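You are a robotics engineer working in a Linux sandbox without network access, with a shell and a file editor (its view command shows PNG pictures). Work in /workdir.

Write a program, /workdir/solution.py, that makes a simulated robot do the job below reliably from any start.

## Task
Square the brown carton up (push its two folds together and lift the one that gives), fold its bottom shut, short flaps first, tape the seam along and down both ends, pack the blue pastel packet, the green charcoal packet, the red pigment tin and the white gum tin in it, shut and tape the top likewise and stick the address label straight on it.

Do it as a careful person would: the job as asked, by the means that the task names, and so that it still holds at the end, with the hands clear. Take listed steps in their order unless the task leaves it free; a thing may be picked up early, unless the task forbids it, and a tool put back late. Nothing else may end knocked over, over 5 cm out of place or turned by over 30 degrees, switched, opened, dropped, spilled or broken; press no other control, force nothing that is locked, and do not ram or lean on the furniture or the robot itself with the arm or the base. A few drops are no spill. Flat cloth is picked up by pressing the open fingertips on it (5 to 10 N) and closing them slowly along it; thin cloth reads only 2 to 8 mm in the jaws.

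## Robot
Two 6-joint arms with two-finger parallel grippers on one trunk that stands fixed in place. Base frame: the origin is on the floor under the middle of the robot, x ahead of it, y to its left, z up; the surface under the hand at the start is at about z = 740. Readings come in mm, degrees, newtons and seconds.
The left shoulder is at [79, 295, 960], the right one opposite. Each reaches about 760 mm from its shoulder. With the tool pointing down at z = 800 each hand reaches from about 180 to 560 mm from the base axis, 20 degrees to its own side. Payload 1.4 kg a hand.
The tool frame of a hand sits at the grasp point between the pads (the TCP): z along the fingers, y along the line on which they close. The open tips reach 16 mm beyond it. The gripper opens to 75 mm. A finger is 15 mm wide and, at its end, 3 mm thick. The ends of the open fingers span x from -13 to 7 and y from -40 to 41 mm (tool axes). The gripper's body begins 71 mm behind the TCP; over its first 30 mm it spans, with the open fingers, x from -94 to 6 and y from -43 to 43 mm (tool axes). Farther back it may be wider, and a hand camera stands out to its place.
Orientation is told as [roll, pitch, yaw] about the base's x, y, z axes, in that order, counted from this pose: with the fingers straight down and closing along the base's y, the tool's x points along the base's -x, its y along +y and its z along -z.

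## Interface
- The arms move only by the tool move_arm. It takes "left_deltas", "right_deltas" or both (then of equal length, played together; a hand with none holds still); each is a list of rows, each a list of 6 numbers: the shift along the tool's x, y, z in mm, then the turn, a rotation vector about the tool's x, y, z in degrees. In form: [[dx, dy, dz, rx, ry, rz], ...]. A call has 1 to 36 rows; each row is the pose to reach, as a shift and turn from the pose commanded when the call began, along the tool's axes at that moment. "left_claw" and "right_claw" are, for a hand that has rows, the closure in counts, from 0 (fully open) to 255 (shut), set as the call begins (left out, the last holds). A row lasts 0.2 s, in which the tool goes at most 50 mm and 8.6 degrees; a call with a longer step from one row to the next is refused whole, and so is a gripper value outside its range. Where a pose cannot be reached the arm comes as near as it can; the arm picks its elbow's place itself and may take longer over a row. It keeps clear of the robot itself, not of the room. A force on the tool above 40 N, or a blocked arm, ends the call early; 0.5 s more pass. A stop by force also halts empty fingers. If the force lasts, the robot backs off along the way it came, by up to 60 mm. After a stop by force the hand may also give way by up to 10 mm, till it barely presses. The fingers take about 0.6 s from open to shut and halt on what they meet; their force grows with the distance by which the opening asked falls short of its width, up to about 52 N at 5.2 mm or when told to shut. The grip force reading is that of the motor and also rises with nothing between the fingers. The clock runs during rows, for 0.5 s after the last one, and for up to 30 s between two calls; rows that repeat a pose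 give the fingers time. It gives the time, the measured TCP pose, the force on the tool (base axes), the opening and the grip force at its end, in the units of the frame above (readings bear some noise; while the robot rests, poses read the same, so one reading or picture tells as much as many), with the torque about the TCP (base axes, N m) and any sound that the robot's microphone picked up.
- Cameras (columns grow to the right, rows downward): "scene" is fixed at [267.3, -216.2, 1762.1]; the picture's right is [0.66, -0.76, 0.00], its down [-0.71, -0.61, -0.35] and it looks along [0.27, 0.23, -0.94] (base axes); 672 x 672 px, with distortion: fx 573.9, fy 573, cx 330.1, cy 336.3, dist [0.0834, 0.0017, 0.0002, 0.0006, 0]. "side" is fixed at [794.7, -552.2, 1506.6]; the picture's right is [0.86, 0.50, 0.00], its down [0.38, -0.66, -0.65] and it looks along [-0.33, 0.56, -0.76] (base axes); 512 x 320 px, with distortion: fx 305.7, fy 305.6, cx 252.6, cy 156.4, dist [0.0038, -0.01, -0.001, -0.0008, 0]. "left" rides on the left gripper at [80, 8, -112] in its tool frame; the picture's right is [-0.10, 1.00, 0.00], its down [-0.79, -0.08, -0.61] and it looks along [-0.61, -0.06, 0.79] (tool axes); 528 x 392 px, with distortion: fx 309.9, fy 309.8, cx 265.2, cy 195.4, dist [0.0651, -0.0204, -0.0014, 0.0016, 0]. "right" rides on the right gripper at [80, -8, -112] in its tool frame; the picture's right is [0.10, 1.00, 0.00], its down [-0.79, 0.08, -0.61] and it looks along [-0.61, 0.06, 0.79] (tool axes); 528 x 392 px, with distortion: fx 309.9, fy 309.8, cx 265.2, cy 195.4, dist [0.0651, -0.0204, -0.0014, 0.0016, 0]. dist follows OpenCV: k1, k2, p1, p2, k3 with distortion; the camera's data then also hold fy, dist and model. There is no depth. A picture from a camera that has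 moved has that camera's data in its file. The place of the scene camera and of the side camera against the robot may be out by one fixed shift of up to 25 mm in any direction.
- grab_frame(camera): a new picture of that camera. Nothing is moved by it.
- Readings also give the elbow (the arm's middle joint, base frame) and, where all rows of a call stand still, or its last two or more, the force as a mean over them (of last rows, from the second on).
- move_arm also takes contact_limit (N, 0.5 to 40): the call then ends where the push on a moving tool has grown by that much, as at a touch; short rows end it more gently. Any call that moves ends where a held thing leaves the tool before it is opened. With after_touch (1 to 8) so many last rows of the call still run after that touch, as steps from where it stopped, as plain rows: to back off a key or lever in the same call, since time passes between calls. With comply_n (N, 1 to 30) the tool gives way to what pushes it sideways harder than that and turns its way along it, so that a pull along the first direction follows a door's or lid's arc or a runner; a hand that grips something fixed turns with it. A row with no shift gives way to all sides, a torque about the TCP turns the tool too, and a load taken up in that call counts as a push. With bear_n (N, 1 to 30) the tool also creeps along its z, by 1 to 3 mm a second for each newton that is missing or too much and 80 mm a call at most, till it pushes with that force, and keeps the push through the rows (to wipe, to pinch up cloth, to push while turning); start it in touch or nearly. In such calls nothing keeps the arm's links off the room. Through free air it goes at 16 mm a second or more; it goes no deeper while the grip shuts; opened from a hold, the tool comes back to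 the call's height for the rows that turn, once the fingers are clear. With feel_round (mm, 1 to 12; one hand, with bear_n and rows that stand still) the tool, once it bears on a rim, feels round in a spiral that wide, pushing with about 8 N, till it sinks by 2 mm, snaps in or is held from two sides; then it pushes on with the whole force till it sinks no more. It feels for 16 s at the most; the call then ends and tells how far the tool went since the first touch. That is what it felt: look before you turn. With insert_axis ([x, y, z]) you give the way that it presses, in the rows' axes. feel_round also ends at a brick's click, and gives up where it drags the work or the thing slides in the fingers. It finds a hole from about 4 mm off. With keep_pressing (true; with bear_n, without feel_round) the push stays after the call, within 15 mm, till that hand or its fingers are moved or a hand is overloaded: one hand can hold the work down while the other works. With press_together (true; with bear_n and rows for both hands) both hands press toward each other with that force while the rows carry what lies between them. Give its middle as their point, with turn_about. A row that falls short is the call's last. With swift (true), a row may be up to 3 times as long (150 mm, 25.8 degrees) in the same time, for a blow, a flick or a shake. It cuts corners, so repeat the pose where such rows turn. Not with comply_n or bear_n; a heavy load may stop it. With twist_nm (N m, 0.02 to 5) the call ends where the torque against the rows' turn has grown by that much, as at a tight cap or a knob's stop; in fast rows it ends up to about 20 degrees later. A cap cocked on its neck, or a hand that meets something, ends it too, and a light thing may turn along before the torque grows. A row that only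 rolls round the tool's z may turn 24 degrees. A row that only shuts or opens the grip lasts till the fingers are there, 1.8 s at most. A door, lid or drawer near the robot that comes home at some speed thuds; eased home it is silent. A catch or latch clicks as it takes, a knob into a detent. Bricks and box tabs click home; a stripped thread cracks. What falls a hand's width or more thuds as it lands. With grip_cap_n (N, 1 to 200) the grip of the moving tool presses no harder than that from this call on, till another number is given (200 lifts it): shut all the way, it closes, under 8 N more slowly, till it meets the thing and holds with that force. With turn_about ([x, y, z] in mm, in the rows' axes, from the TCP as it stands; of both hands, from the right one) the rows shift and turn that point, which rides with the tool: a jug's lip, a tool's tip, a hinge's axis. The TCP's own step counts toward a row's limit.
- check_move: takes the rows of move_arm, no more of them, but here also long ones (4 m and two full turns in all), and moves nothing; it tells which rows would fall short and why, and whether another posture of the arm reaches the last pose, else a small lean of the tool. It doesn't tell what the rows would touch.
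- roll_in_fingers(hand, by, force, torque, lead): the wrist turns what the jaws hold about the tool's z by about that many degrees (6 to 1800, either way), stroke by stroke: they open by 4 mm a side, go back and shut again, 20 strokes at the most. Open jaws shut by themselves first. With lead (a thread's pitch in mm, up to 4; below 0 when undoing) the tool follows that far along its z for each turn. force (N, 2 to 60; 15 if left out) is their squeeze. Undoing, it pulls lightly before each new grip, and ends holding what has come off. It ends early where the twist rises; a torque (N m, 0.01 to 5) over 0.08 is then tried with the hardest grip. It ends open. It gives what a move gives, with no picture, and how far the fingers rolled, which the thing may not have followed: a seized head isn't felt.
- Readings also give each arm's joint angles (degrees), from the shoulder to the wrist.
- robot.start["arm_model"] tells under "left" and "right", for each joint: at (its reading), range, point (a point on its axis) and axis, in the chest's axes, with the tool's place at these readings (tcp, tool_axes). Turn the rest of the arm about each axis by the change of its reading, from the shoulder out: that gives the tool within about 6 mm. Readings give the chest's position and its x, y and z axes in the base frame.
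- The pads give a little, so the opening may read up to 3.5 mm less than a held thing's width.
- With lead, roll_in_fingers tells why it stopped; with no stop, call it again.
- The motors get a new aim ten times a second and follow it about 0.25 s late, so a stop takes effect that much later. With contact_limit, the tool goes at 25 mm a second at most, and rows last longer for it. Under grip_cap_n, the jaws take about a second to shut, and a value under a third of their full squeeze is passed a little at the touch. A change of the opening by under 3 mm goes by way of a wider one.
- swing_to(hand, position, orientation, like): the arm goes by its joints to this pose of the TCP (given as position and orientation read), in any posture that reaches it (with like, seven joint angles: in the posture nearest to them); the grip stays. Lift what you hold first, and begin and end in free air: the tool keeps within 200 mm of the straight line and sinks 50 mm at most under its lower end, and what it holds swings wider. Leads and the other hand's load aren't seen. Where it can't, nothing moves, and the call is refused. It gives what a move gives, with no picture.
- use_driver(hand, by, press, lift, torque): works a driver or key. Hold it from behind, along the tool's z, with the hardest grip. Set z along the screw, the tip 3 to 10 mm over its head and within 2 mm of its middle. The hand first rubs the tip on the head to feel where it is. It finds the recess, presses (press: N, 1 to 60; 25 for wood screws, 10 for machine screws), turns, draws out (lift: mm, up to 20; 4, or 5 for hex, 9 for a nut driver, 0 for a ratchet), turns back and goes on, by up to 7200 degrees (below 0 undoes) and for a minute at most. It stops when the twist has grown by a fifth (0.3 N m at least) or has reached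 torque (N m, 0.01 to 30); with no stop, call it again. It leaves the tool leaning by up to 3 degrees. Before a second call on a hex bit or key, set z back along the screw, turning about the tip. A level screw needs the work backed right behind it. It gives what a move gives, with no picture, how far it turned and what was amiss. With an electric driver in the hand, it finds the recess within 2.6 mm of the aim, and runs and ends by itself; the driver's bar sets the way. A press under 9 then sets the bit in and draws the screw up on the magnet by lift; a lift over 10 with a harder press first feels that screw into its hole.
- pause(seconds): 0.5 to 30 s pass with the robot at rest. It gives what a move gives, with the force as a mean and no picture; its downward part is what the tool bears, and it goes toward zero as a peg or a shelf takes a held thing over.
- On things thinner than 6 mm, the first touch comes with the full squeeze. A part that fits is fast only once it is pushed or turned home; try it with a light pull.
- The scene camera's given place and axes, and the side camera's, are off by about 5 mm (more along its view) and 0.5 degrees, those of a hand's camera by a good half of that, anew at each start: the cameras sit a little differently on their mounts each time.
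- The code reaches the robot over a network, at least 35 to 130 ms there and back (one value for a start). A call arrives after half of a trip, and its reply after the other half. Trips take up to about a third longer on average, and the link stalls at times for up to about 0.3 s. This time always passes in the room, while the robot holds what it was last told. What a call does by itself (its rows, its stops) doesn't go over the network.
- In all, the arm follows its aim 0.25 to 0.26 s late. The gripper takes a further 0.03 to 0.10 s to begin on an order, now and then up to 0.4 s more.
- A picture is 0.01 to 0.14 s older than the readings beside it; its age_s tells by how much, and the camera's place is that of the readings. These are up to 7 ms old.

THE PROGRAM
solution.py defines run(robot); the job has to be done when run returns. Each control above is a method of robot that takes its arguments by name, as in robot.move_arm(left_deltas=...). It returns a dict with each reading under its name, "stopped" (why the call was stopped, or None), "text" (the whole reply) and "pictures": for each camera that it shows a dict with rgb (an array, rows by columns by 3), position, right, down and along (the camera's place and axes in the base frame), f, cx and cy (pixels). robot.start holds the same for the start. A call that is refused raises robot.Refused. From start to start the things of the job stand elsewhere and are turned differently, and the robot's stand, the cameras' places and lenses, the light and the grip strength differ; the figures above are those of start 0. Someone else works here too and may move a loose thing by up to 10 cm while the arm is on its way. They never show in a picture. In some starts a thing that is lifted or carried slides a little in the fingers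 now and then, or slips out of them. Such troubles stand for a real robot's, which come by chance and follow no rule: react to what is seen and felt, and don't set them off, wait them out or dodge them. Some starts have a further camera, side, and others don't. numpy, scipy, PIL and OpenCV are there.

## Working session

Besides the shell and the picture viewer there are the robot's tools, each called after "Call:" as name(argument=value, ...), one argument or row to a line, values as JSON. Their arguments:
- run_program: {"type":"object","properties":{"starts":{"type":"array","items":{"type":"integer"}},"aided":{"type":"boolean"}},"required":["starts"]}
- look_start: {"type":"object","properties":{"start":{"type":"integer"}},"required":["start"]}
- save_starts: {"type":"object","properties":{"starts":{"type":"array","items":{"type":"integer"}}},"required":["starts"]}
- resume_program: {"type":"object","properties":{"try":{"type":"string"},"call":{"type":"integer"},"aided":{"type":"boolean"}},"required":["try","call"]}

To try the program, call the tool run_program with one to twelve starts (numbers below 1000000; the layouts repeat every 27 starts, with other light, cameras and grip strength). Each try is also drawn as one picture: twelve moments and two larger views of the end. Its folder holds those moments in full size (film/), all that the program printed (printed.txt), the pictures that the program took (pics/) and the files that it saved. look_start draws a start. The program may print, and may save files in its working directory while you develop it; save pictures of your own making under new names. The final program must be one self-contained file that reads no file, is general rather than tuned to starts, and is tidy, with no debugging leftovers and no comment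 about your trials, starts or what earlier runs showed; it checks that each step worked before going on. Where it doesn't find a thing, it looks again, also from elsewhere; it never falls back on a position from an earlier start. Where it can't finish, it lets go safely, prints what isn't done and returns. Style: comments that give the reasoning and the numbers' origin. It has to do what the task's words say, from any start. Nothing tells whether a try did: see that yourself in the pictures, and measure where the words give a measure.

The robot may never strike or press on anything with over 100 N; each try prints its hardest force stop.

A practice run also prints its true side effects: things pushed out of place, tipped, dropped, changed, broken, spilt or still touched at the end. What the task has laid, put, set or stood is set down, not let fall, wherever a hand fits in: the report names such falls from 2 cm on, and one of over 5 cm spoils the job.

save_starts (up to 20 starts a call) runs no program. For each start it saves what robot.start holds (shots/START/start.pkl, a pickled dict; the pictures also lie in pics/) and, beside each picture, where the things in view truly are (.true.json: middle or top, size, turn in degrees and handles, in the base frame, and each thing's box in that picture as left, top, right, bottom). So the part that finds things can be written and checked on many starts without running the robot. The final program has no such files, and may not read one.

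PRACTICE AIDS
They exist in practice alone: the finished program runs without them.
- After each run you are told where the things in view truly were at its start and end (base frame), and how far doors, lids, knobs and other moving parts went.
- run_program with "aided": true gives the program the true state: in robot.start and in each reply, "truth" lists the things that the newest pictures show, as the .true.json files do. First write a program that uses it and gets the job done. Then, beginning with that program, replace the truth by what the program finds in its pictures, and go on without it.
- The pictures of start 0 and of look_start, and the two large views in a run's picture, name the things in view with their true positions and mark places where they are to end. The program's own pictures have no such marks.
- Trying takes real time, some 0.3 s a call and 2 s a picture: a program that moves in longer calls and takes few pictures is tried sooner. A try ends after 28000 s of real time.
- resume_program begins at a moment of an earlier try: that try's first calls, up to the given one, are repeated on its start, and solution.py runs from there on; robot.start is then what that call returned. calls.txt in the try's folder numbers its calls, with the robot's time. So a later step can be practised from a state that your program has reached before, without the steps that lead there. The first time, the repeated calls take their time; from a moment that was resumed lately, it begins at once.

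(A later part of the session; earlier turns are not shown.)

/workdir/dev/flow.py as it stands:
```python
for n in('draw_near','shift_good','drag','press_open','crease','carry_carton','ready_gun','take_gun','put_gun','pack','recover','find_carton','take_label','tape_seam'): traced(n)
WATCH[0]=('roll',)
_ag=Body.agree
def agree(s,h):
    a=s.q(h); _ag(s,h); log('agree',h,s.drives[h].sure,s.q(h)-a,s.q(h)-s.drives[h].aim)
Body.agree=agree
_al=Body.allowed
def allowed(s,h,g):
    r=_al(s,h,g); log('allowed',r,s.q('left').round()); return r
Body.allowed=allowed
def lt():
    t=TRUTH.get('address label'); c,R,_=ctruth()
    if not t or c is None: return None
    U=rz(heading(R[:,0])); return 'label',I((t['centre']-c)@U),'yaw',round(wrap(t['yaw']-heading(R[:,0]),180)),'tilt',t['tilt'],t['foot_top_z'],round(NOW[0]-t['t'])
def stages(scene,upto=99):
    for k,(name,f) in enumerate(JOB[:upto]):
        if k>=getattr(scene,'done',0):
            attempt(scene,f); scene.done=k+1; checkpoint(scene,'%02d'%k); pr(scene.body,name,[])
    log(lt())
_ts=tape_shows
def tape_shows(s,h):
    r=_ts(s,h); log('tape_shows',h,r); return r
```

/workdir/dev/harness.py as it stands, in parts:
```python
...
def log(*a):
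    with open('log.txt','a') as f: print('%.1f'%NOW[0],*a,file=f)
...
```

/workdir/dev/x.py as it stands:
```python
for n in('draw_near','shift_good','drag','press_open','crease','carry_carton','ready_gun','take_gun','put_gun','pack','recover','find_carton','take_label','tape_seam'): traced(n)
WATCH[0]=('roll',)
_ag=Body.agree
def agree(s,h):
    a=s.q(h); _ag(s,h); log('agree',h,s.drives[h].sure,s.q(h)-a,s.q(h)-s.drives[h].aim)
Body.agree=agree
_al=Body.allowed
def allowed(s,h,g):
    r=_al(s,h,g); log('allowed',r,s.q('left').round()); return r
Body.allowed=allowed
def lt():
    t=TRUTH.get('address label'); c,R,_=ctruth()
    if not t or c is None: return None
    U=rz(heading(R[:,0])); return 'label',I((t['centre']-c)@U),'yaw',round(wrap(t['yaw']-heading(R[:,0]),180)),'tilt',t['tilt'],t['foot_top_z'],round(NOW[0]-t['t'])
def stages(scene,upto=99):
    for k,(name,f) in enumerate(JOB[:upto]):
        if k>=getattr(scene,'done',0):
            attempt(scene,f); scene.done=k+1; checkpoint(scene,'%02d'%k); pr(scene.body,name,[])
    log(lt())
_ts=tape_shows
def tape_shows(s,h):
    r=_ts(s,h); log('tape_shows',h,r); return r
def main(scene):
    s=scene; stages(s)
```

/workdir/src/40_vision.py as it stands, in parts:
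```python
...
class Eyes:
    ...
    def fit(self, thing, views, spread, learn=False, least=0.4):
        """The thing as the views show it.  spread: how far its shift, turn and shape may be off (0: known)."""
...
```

View /workdir/v/a.png

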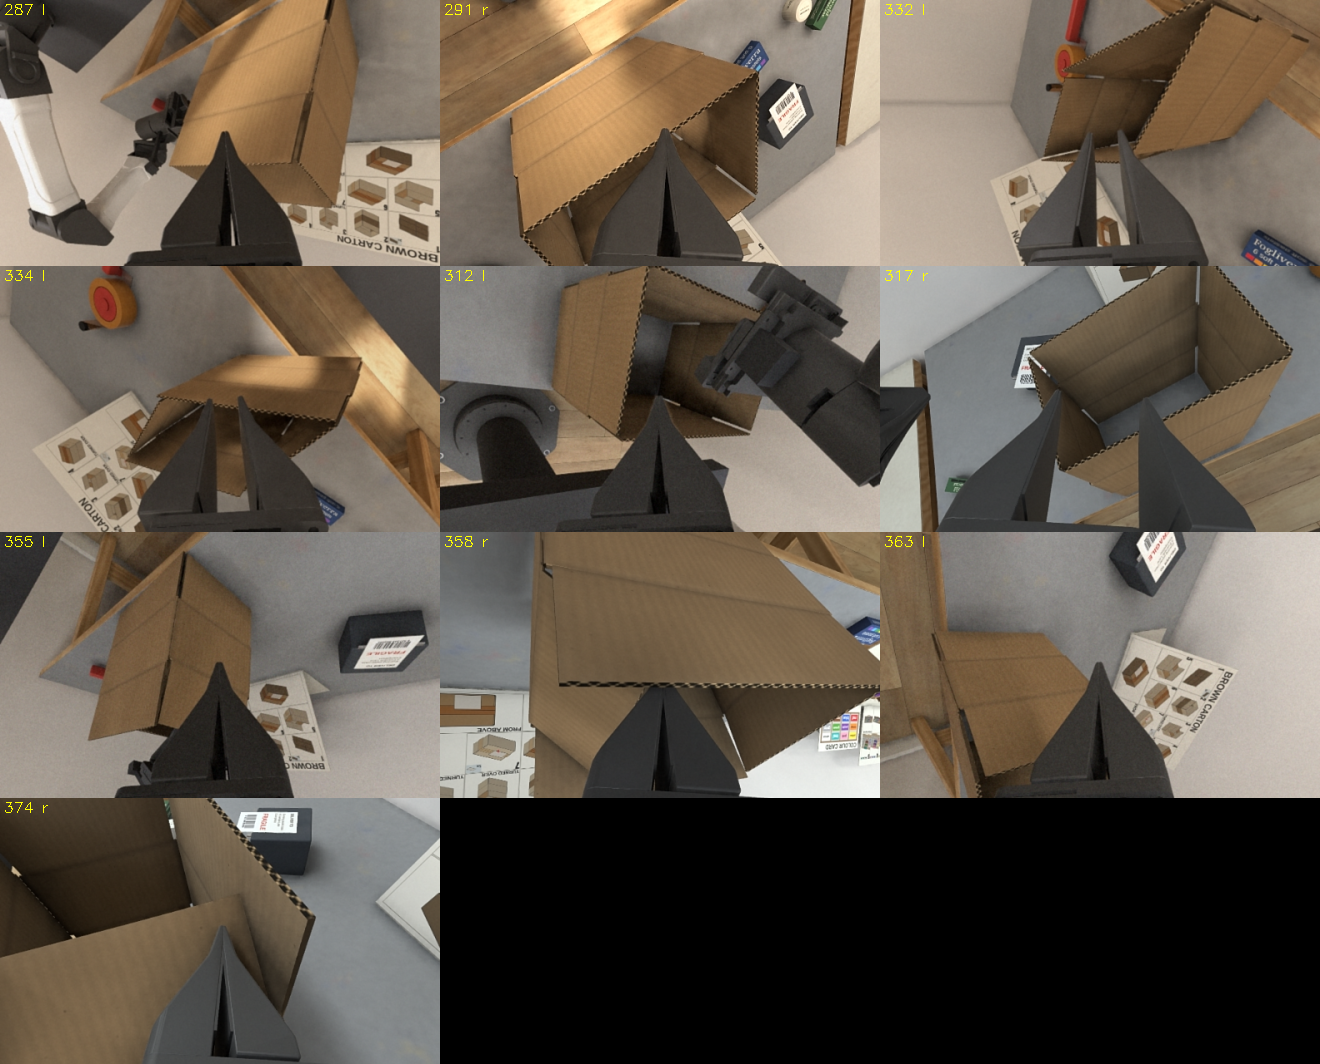

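```bash
cd /workdir && cat > dev/t18.py <<'EOF'
import re,sys,glob,numpy as np
# short-flap creasings: truth before, fitted shape before, lags (y) of both hands per stage
for d in sorted(glob.glob('/workdir/runs/0[67]*_start*')):
    if not any(a in d for a in sys.argv[1:]): continue
    try: L=open(d+'/log.txt').read().split('\n'); M=open(d+'/moves.txt').read().split('\n')
    except OSError: continue
    tr='';fit=''
    for l in L:
        if ' | c ' in l and ('stand the' in l or 'pack the' in l): tr=l.split('|')[1]; tr=' '.join(w for w in tr.split() if '=' in w and not w.endswith('=90') and w[:2]!='rw'); top='pack' in l
        m=re.match(r'\S+ fit \d share (\S+) .*\] \[(.*)\]$',l)
        if m and float(m[1])>.5: v=np.array(m[2].split(),float); fit='%.0f/%.0f,%.0f'%(v[0],v[5],v[7]) if len(v)==9 else fit
        if '> crease' in l and tr:
            t=float(l.split()[0]); rows=[x for x in M if 'crease<' in x and 'settle' not in x and 'travel' not in x and t<float(x.split()[0])<t+45][1:8]
            e=[[np.array(x.split(','),float) for x in re.findall(r' e (\S+)',r)] for r in rows]
            print(d.split('/')[-1].replace('_start','/').ljust(6),'T' if top else 'B',tr.ljust(20),fit.ljust(9),' '.join('%3.0f%4.0f|'%(a[1],-b[1]) for a,b in e[:4]),'x',' '.join('%3.0f'%(a[0]-b[0]) for a,b in e[:5])); tr=''
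EOF
python dev/t18.py 067 069 071 074; cat src/35_things.py | sed -n 1,45p
```

```text
067/16 B bbf=2 lw=88          88/-1,2     8  12|   6   9|   3   9|   2  11| x   8   6   5   4  -4
067/16 T lw=88                92/2,-0     9   5|   7   6|   4   6|   1   8| x   5   6   6   6  -1
067/18 B lw=86                86/-2,2    10  11|  10  11|   7   9|   6   7| x  -1   0   0   2  -4
067/18 T lw=91                90/2,-2    11   7|  13   2|  12  -0|  10  -1| x   1   3   2   0  -6
067/19 B lw=87                87/-3,2    10  12|   6  10|   5  10|   6   9| x   7   5   6   7   7
067/19 T lw=92                88/2,0     13  10|  11   8|  10   7|  11   8| x   7   8   9   9   8
067/20 B bbf=2 lw=89          89/-1,3     9  10|   5  11|   3   9|   3   9| x  10   9   8   7   1
067/20 T lw=88                92/3,0      9   6|   5   5|   6   3|   4   2| x   4   4   3   3  -2
067/21 B bbf=2 lw=88          88/1,1      9  11|   4   9|   3   6|   3   7| x   6   8   7   7   2
067/21 T lw=88                93/2,-1    10   3|   4   5|   4   3|   2   2| x   5   5   4   3  -2
067/22 B bbf=2 ftf=2 lw=89    89/-1,1    11   9|   7   8|   6   6|   4   5| x   1   2   2   0  -1
067/22 T lw=88                92/2,-0     7   3|   5   5|   2   1|   0   1| x   5   4   4   4  -2
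067/23 B bbf=2 lw=86          86/-1,1     9  12|   7  11|   7  12|   6  10| x   7   8   8  11   2
067/5  B bbf=2 lw=88          89/1,1     10  12|   9  10|   5   9|   3   8| x   3   3   2   2   5
069/1  B ftf=2 lw=89          89/-1,3     9  11|   6   8|   3   7|   3   8| x   6   7   8   7   1
069/1  T lw=88                92/3,-0     7   7|   8   8|   4   5|   1   6| x   9  10  10  10   2
069/11 B bbf=2 ftf=2 lw=84    84/-0,2    11   9|  10   7|  10   8|   8   6| x   9   8  10  13   7
069/11 T lw=88                92/2,-1     9   2|   8   4|   7  -0|   6  -2| x   5   4   5   5  -2
069/14 B bbf=2 ftf=2 lw=87    87/-2,3     8   9|   6   6|   4   5|   4   5| x  11   9   9  11   5
069/14 T lw=88                92/0,0      8   4|   9   8|   5   5|   2   5| x   6   5   5   4   0
069/22 B bbf=2 lw=87          87/-1,1     9  10|   7  10|   3   8|   4   8| x   8   5   6   6  -1
069/22 T lw=88                92/1,-1     9   4|   8   5|   5   3|   2   2| x   8   8   8   9  -2
069/23 B bbf=2 lw=87          87/-0,1     8  11|   8   8|   7   8|   7   8| x  12   9   9  11   0
069/23 T lw=88                92/2,-1    11   4|  10   5|   9   3|   9   2| x   6   7   7   7  -2
069/5  B bbf=2                84/-0,1    10   9|   8   4|   6   5|   2   2| x   4   0   2   9   5
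069/5  T lw=88                92/5,0     11  10|  11   7|   7   4|   6   4| x   1   1   1   2  -2
069/7  B ftf=2 lw=85          85/-2,1    10  11|   7  12|   7  11|   8   7| x   5   3   5   9  -1
069/7  T lw=88                92/0,-1    10   4|  11   3|   8  -0|   7  -0| x   5   5   5   3  -7
069/8  B bbf=2 lw=85          85/-2,2    10  10|   8   9|   8   8|   5   6| x   5   2   4   9  -3
069/8  T lw=88                92/2,-2    10  10|   5   5|   3   3|   2   2| x   2   3   3   3   1
071/29 B bbf=2 lw=87          87/-1,1    13  14|  11  12|   7  12|   7   8| x   4   5   5   8   3
071/29 T lw=88                92/3,0     12   5|  10   5|   9   5|   8   5| x   2   1   0   1  -3
071/30 B bbf=2 lw=86          87/-0,2    10  11|  10   8|   6   6|   7   6| x   2   0   1   4   5
071/31 B bbf=2 lw=89          89/2,2     12  11|   9   7|   7   5|   8   6| x   4   2   2   2   2
071/31 T lw=88                92/2,2     13  12|   9   7|   8   6|   8   6| x  -4  -4  -4  -4   0
071/44 B ftf=2 lw=86          86/-0,1    13   9|  15   6|  12   4|   9   3| x  -3  -3  -2   0  -3
071/44 T lw=88                92/4,-1     9   5|   9   4|   6  -0|   2  -2| x   6   7   8   8   0
071/51 B ftf=2 lw=88          88/-2,1    11  12|   6  13|   9  11|   9  11| x   8   6   7   5  -3
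071/51 T lbf=96 lw=88         92/2,-1    11  14|   7   8|   6   7|   7   9| x   2   2   0   1   2
071/52 B bbf=2 ftf=2 lw=89    89/-2,2     6  12|   3  13|   1  11|  -2  12| x   6   7   7   5   1
071/52 T lw=88                92/2,-1    10   5|   9   6|   6   5|   3   5| x   6   8   9   9   1
071/53 B bbf=2 lw=85          82/-0,1    15  16|  23  34|  13   9|  11   8| x   4   2   7   6   4
071/53 T lw=88                91/2,-0     8   4|   8   6|   7   4|   7   4| x   7   7   6   6  -3
074/27 B bbf=2 lw=84          84/0,2     11  11|   9  10|   8  10|   5  10| x   6   4   7  14  10
074/27 T lw=88                92/2,-1     8   5|   6   6|   5   4|   4   5| x   5   5   4   4   1
074/30 B bbf=2 lw=87          87/-0,2    10   8|  11  12|   9   9|   8   7| x   3   3   7  11   2
074/30 T lw=88                92/2,1      8  -0|   6   2|   6  -0|   3  -2| x   6   5   7   8   1
074/32 B ftf=2                83/0,1     12  11|   9   9|   6   9|   3  10| x   3   2   8  13  12
074/32 T ftf=3 lw=88          92/2,5     25  26|  49  50|  63  65|   0  -0| x   1   0  -1   0
074/33 B lw=88                89/-1,3    11  11|  13  10|   7   8|   7  10| x   6   3   3   2   4
074/33 T lw=88                92/4,-0    10   3|   8   3|   3   3|   0   4| x  -2  -3  -3  -2  -3
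074/34 B bbf=2 lw=87          87/0,3      9  13|   2  10|   2  11|   1  11| x   8   8   8   7  -1
074/34 T lw=88                93/2,-0     5   5|   3   5|   2   3|   0   2| x  12  11  10   9  -6
074/35 B bbf=2 lw=87          88/0,2     14  11|  23  12|  20  13|  18  12| x   4   0   5  11  11
074/44 B bbf=2 ftf=2 lw=88    88/1,1     11   9|   7  13|   6  11|   4  10| x   2   5   4   3   3
074/44 T lw=88                92/1,3     10   2|  11   5|   7   3|   4   2| x   2   2   2   2  -4
074/51 B bbf=2 lw=89          80/1,2      7   8|   4   2|   6   6|   9   4| x  -2 -17 -12 -17 -25


# The carton's own axes: x along the long walls, y from the front wall to the back wall, z from the
# bottom to the top.  The sizes are inner ones, as the walls hinge at their inner faces.
LENGTH, WIDTH, HEIGHT, BOARD, FLAP = 240.0, 170.0, 101.0, 3.5, 86.0
FLAT_CORNER = 2.0


def carton_side(length, hinge, slit):
    half = length / 2
    return (block(-half, half, -BOARD / 2, BOARD / 2, -hinge, hinge), hinge,
            block(slit - half, half - slit, -BOARD / 2, BOARD / 2, 0, FLAP))


# Front, right, back, left.  The short flaps hinge one board lower, so that the long ones lie on them.
SIDES = [carton_side(LENGTH, HEIGHT / 2, 4), carton_side(WIDTH, HEIGHT / 2 - BOARD, 3)] * 2
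CORNER, BOTTOM, TOP = 0, slice(1, 5), slice(5, 9)


def carton_parts(pose, shape):
    """shape: the angle between the front and left walls, then the folds of the bottom and the top flaps."""
    corner = shape[CORNER]
    end = WIDTH / 2 * vec(*cs(corner), 0)
    walls = ((-end, 0), (LENGTH / 2 * X, corner), (end, 180), (-LENGTH / 2 * X, 180 + corner))
    parts = []
    for (middle, angle), (wall, hinge, flap), bottom, top in zip(walls, SIDES, shape[BOTTOM], shape[TOP]):
        R = rz(angle)
        frame = chained(pose, (middle - BOARD / 2 * R[:, 1], R))
        parts += [Part(wall, frame, "brown"),
                  Part(flap, chained(frame, (-hinge * Z, about(0, bottom + 180))), "brown"),
                  Part(flap, chained(frame, (hinge * Z, about(0, -top))), "brown")]
    return parts


def lying_carton_parts(pose, shape):
    """The carton on its front wall.  The pose is that wall's middle on the table, x toward the right fold."""
    upright = chained(pose, (BOARD * Z, about(0, 90)))
    return carton_parts(chained(upright, (WIDTH / 2 * vec(*cs(shape[CORNER]), 0), np.eye(3))), shape)


def rigid(*pieces):
    """The build function of a thing made of fixed (shape, colour) pieces."""
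    return lambda pose, shape: [Part(piece, pose, colour) for piece, colour in pieces]
```

```bash
cd /workdir && cat mk.sh build.py && sed -i 's/ang={.*$/ang={"".join(w[0] for w in k.split()):round(t["now"],1) for k,t in sorted(T.items()) if "now" in t and k!="back wall" and abs(t["now"])>0.8}/; s/%s=%d/%s=%g/' dev/harness.py && ./mk.sh "WATCH[0]=('follow','crease'); stages(s,5)" 074_start51:03
```

```text
#!/bin/bash
# mk.sh 'main body' [RUN:stage...]
b="$1"; shift; (cat dev/flow.py; printf 'def main(scene):\n    s=scene; %s\n' "$b") > dev/x.py; python build.py dev/x.py "$@"
"""build.py [dev/exp.py [TRY:STAGE ...]]  -> solution.py (with the dev harness if an experiment is named)"""
import sys,glob,base64,zlib,os
src=''.join(open(f).read() for f in sorted(glob.glob('/workdir/src/*.py')))
if len(sys.argv)>1:
    res={}
    for a in sys.argv[2:]:
        run,stage=a.split(':'); 
        for d in glob.glob(f'/workdir/runs/{run}*'):
            f=glob.glob(f'{d}/ck_{stage}_*.bin')
            if not f: print(d,'no checkpoint'); continue
            f=sorted(f,key=lambda s:float(s.split('_')[-1][:-4]))[-1]
            t=float(f.split('_')[-1][:-4]); calls=[l.split() for l in open(d+'/calls.txt') if l.split() and l.split()[0].isdigit()]
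            c=[c for c in calls if abs(float(c[1])-t)<.11]
            print('resume',os.path.basename(d),'call',c[-1][0] if c else None,'t',t)
            res[t]=base64.b64encode(open(f,'rb').read()).decode()
    src+='\nRESUME=%r\n'%res+open('/workdir/dev/harness.py').read()+open(sys.argv[1]).read()
open('/workdir/solution.py','w').write(src)
resume 074_start51 call 135 t 257.9
```

Call:
resume_program(
  try="074_start51",
  call=135,
  aided=true,
)

```text
start 51: the program ran to its end; ended at 713 s after 105 calls; force stops 1, the hardest at 40 N; side effects: none; picture: runs/075_start51/film.png
truly, at the start (base frame, mm): brown carton middle [422.0, -66.0, 742.0], turned -76.0 degrees; blue pastel packet middle [485.0, 226.0, 752.0], turned 111.0 degrees; brown carton inside top [379.0, -77.0, 828.0], turned -76.0 degrees; green charcoal packet middle [371.0, 140.0, 751.0], turned -116.0 degrees; red pigment tin middle [594.0, 139.0, 761.0], turned -25.0 degrees; white gum tin middle [688.0, 16.0, 758.0], turned 163.0 degrees; address label middle [609.0, 274.0, 815.0], turned -74.0 degrees; brown carton left bottom flap middle [326.0, -54.0, 749.0], turned to 0.0 degrees (shut 90.0, open 0.0); brown carton front bottom flap middle [331.0, -89.0, 742.0], turned to 0.0 degrees (shut 90.0, open 0.0); brown carton left wall middle [414.0, -32.0, 749.0], turned to 2.0 degrees (shut 90.0, open 0.0); brown carton back bottom flap middle [372.0, -254.0, 752.0], turned to 0.0 degrees (shut 90.0, open 0.0); brown carton back wall middle [463.0, -231.0, 752.0], turned to 178.0 degrees (shut 90.0, open 0.0); brown carton right bottom flap middle [384.0, -287.0, 745.0], turned to -0.0 degrees (shut 90.0, open 0.0); brown carton left top flap middle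 [501.0, -11.0, 749.0], turned to 0.0 degrees (shut 90.0, open 0.0); brown carton front top flap middle [513.0, -44.0, 742.0], turned to 0.0 degrees (shut 90.0, open 0.0); brown carton right wall middle [471.0, -265.0, 745.0], turned to 2.0 degrees (shut 90.0, open 0.0)
truly, at the end (base frame, mm): brown carton middle [309.0, -78.0, 876.0], turned -44.0 degrees; blue pastel packet middle [485.0, 226.0, 752.0], turned 111.0 degrees; brown carton inside top [369.0, -15.0, 921.0], turned -44.0 degrees; green charcoal packet middle [459.0, 459.0, 751.0], turned -45.0 degrees; red pigment tin middle [374.0, 424.0, 761.0], turned 81.0 degrees; white gum tin middle [433.0, 366.0, 758.0], turned -93.0 degrees; address label middle [609.0, 274.0, 815.0], turned -74.0 degrees; brown carton right bottom flap middle [482.0, -151.0, 966.0], turned to 4.6 degrees (shut 90.0, open 0.0); brown carton front bottom flap middle [309.0, -79.0, 970.0], turned to -1.3 degrees (shut 90.0, open 0.0); brown carton back bottom flap middle [484.0, -58.0, 970.0], turned to -4.2 degrees (shut 90.0, open 0.0); brown carton right wall middle [483.0, -154.0, 876.0], turned to 48.6 degrees (shut 90.0, open 0.0); brown carton left bottom flap middle [309.0, 14.0, 966.0], turned to 1.5 degrees (shut 90.0, open 0.0); brown carton back wall middle [481.0, -60.0, 876.0], turned to 131.4 degrees (shut 90.0, open 0.0); brown carton left wall middle [309.0, 16.0, 876.0], turned to 48.6 degrees (shut 90.0, open 0.0); brown carton right top flap middle [482.0, -155.0, 787.0], turned to -1.1 degrees (shut 90.0, open 0.0); brown carton front top flap middle [309.0, -78.0, 783.0], turned to -0.2 degrees (shut 90.0, open 0.0)
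truly, parts that move: brown carton left bottom flap turns from 90 (shut) to 0 (open) degrees: 0 at the start, 0 to 11.6 on the way, 1.5 at the end; brown carton front bottom flap turns from 90 (shut) to 0 (open) degrees: 0 at the start, -10.2 to 0.9 on the way, -1.3 at the end; brown carton left wall turns from 90 (shut) to 0 (open) degrees: 2 at the start, 2 to 135 on the way, 48.6 at the end; brown carton back bottom flap turns from 90 (shut) to 0 (open) degrees: 0 at the start, -23.1 to 12.7 on the way, -4.2 at the end; brown carton back wall turns from 90 (shut) to 0 (open) degrees: 178 at the start, 45 to 178 on the way, 131.4 at the end; brown carton right bottom flap turns from 90 (shut) to 0 (open) degrees: -0 at the start, -0 to 15.8 on the way, 4.6 at the end; brown carton left top flap turns from 90 (shut) to 0 (open) degrees: 0 at the start, 0 to 0.9 on the way, 0.8 at the end; brown carton front top flap turns from 90 (shut) to 0 (open) degrees: 0 at the start, -0.2 to 1.5 on the way, -0.2 at the end
a move was stopped: stopped in row 4 (right hand): the force on the tool passed its limit at 40 N (the readings are from after the stop); the commanded pose is now the measured one; trying again
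the carton was not found; trying again
the carton was not found; trying again
FAILED at 713.2 <run_path>.GiveUp: the carton was not found
```

```bash
cd /workdir && grep -a ' | c ' runs/075_start51/log.txt | cut -c1-200 | head -14; grep -a 'fit' runs/075_start51/log.txt | awk '$1>330&&$1<420' | awk '{print $3,$5,$0}' | sort -k1,1n -k2,2nr | awk '!s[$1]++' | cut -c1-170
```

```text
275.3  L 409,-25,880 e 0,-3,3 F 1,-7,0 R 404,-274,878 e -1,4,1 F 2,7,-1 | c 401,-153,876 hd -91 up 0,-100,0 ftf=1.3 ltf=0.9 lw=88.4 rw=88.3
277.9  L 406,36,880 e 2,-2,4 F -2,-2,-1 R 401,-213,880 e -3,4,3 F 4,7,0 | c 400,-90,877 hd -92 up 1,-100,0 ftf=1.3 ltf=0.9 lw=80.8 rw=80.7
280.5  L 404,59,874 e 0,0,-3 F -1,3,0 R 405,-237,877 e 1,2,0 F -4,-4,1 | c 399,-90,876 hd -91 up 0,-100,0 ftf=1.3 ltf=0.9 lw=80.6 rw=80.6
301.7  L 409,44,988 e 2,1,1 F 0,-2,-2 R 403,-225,989 e -1,-1,1 F 1,1,-3 | c 399,-94,876 hd -92 up 0,-100,0 bbf=1.9 ltf=0.9 lw=80.6 rw=80.6
303.3  L 404,20,982 e 3,9,-3 F 0,-5,-2 R 410,-200,984 e 1,-8,-1 F 1,4,-4 | c 404,-96,876 hd -73 up 0,-100,0 bbf=-1.8 fbf=-1.6 lbf=6.8 ltf=0.9 lw=59.1 rbf=6.4 rw=59.1
304.9  L 392,-13,969 e -6,0,-1 F 1,-5,-5 R 418,-168,970 e 6,1,0 F 1,3,-8 | c 398,-95,877 hd -57 up 0,-100,0 bbf=-3.5 fbf=-2.3 lbf=4.1 ltf=0.9 lw=31.8 rbf=5.6 rw=31.8
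306.5  L 392,-22,949 e -3,5,3 F 1,-5,-8 R 421,-159,950 e 6,-5,3 F 0,4,-11 | c 399,-94,877 hd -52 up 0,-100,0 bbf=-3.9 fbf=-3.2 lbf=4.4 ltf=0.9 lw=22.4 rbf=5.2 rw=22.4
308.1  L 390,-20,926 e -5,9,6 F 2,-3,-10 R 425,-158,927 e 10,-6,7 F 0,2,-11 | c 399,-95,877 hd -51 up 0,-100,0 bbf=-9 fbf=-7.5 lbf=7.6 ltf=0.9 lw=21 rbf=10.2 rw=21
309.8  L 391,-8,926 e -5,12,30 F 2,-2,-20 R 430,-164,927 e 16,-3,31 F 2,1,-21 | c 399,-94,876 hd -51 up 0,-100,0 bbf=-9.1 fbf=-8.3 lbf=7.2 ltf=0.9 lw=21 rbf=7.2 rw=21
311.4  L 407,21,923 e 8,25,46 F 2,0,-24 R 430,-183,923 e 19,-5,46 F 1,-4,-26 | c 401,-92,876 hd -51 up 0,-100,0 bbf=-20.1 fbf=-9.6 lbf=8.2 ltf=0.9 lw=21 rbf=4.6 rw=21
2 0.00 332.0 fit 2 share 0.00 [ 394.  -192.   876.5] -89.6 moved [0. 0. 0.] [ 80.6   0.    0.    0.    0.    0.6   6.4   1.7 100.4]
4 0.14 352.5 fit 4 share 0.14 [487.6 -56.3 876.5] -124.4 moved [-30.4 -20.3   0. ] [106.5   0.    0.    0.    0.   19.3  39.4   7.7 100.4]
6 0.16 390.5 fit 6 share 0.16 [540.2  72.8 876.5] -124.3 moved [-25.8 -19.2   0. ] [78.7  0.   0.   0.   0.   0.6 53.5  1.7  6.4]
```

```bash
cd /workdir && cat src/10_geometry.py | sed -n 1,96p; cat dev/l2.py
```

```text
# ---------------------------------------------------------------- geometry
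# Lengths are in mm, angles in degrees, forces in N.  A pose is (place, axes), the axes as columns.

X, Y, Z = np.eye(3)
ORIGIN = np.zeros(3)
TABLE = 740.0


def vec(*values):
    return np.array(values, float)


def norm(v):
    return np.linalg.norm(v, axis=-1)


def unit(v):
    v = np.asarray(v, float)
    return v / norm(v)[..., None]


def cs(angle):
    return np.cos(np.radians(angle)), np.sin(np.radians(angle))


def wrap(angle, period=360):
    return (angle + period / 2) % period - period / 2


def from_rotvec(v):
    return Rotation.from_rotvec(v, degrees=True).as_matrix()


def to_rotvec(R):
    return Rotation.from_matrix(R).as_rotvec(degrees=True)


def turn(axis, angle):
    return from_rotvec(np.multiply.outer(angle, unit(axis)))


def about(k, angle):
    """Turn about base axis number k; the angle may be an array."""
    c, s = cs(angle)
    R = np.zeros(np.shape(angle) + (3, 3))
    i, j = (k + 1) % 3, (k + 2) % 3
    R[..., k, k], R[..., i, i], R[..., j, j], R[..., j, i], R[..., i, j] = 1, c, c, s, -s
    return R


def rz(angle):
    return about(2, angle)


def apply(R, v):
    return (R @ np.asarray(v, float)[..., None])[..., 0]


def transposed(R):
    return np.swapaxes(R, -1, -2)


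def heading(v):
    return np.degrees(np.arctan2(v[1], v[0]))


def axes_from(z, x):
    """Axes with z as given and x as near to the given one as may be."""
    z = unit(z)
    y = unit(np.cross(z, x))
    return np.stack([np.cross(y, z), y, z], -1)


def pose_step(a, b):
    """Shift and rotation vector from pose a to pose b, in a's axes."""
    back = transposed(a[1])
    return np.concatenate([apply(back, b[0] - a[0]), to_rotvec(back @ b[1])], -1)


def stepped(pose, step):
    return pose[0] + apply(pose[1], step[..., :3]), pose[1] @ from_rotvec(step[..., 3:])


def poses_between(a, b, n):
    return stepped(a, np.outer(np.linspace(0, 1, n), pose_step(a, b)))


def chained(a, b):
    return a[0] + apply(a[1], b[0]), a[1] @ b[1]


def inverse(pose):
    back = transposed(pose[1])
    return -apply(back, pose[0]), back
exec(open('/workdir/dev/new.py').read())
L=pickle.load(open('/workdir/dev/layouts.pkl','rb'))
def synth(k):
    d=L[k]; s=Scene(Fake(0)); s.edges=d['edges']; P=lambda n:on_table(*d[n][0],d[n][1])
    s.things['card']=Thing(card_parts,P('card')); s.things['feeder']=Thing(feeder_parts,P('feeder')); s.things['label']=Thing(label_parts,chained(P('feeder'),LABEL_ON_FEEDER))
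    s.things['gun']=Thing(gun_parts,(P('gun')[0]+29*Z,P('gun')[1])); return s
if __name__=='__main__':
  def fit(s,t,*a,**k): t.share=1; return t
  Eyes.fit=fit; Scene.picture=lambda s,h:s.first_views[h]; _c=choose_pinch
  def choose_pinch(s):
    g,a=_c(s); print('skew %d %d'%(heading(g[:,2])-90,a),end=' '); return g,a
  for k in L:
    try:
        s=synth(k); s.step_aside(*HANDS); s.things['carton']=standing(choose_taping_spot(s,(90,90)),90,(90,90),(90,90)); print(k,end=': '); stick_label(s); c=s.things['carton']; print('ok',I(c.place[:2]),round(heading(c.axes[:,0])),end='; ')
    except (GiveUp,KeyError) as e: print(repr(e))
```

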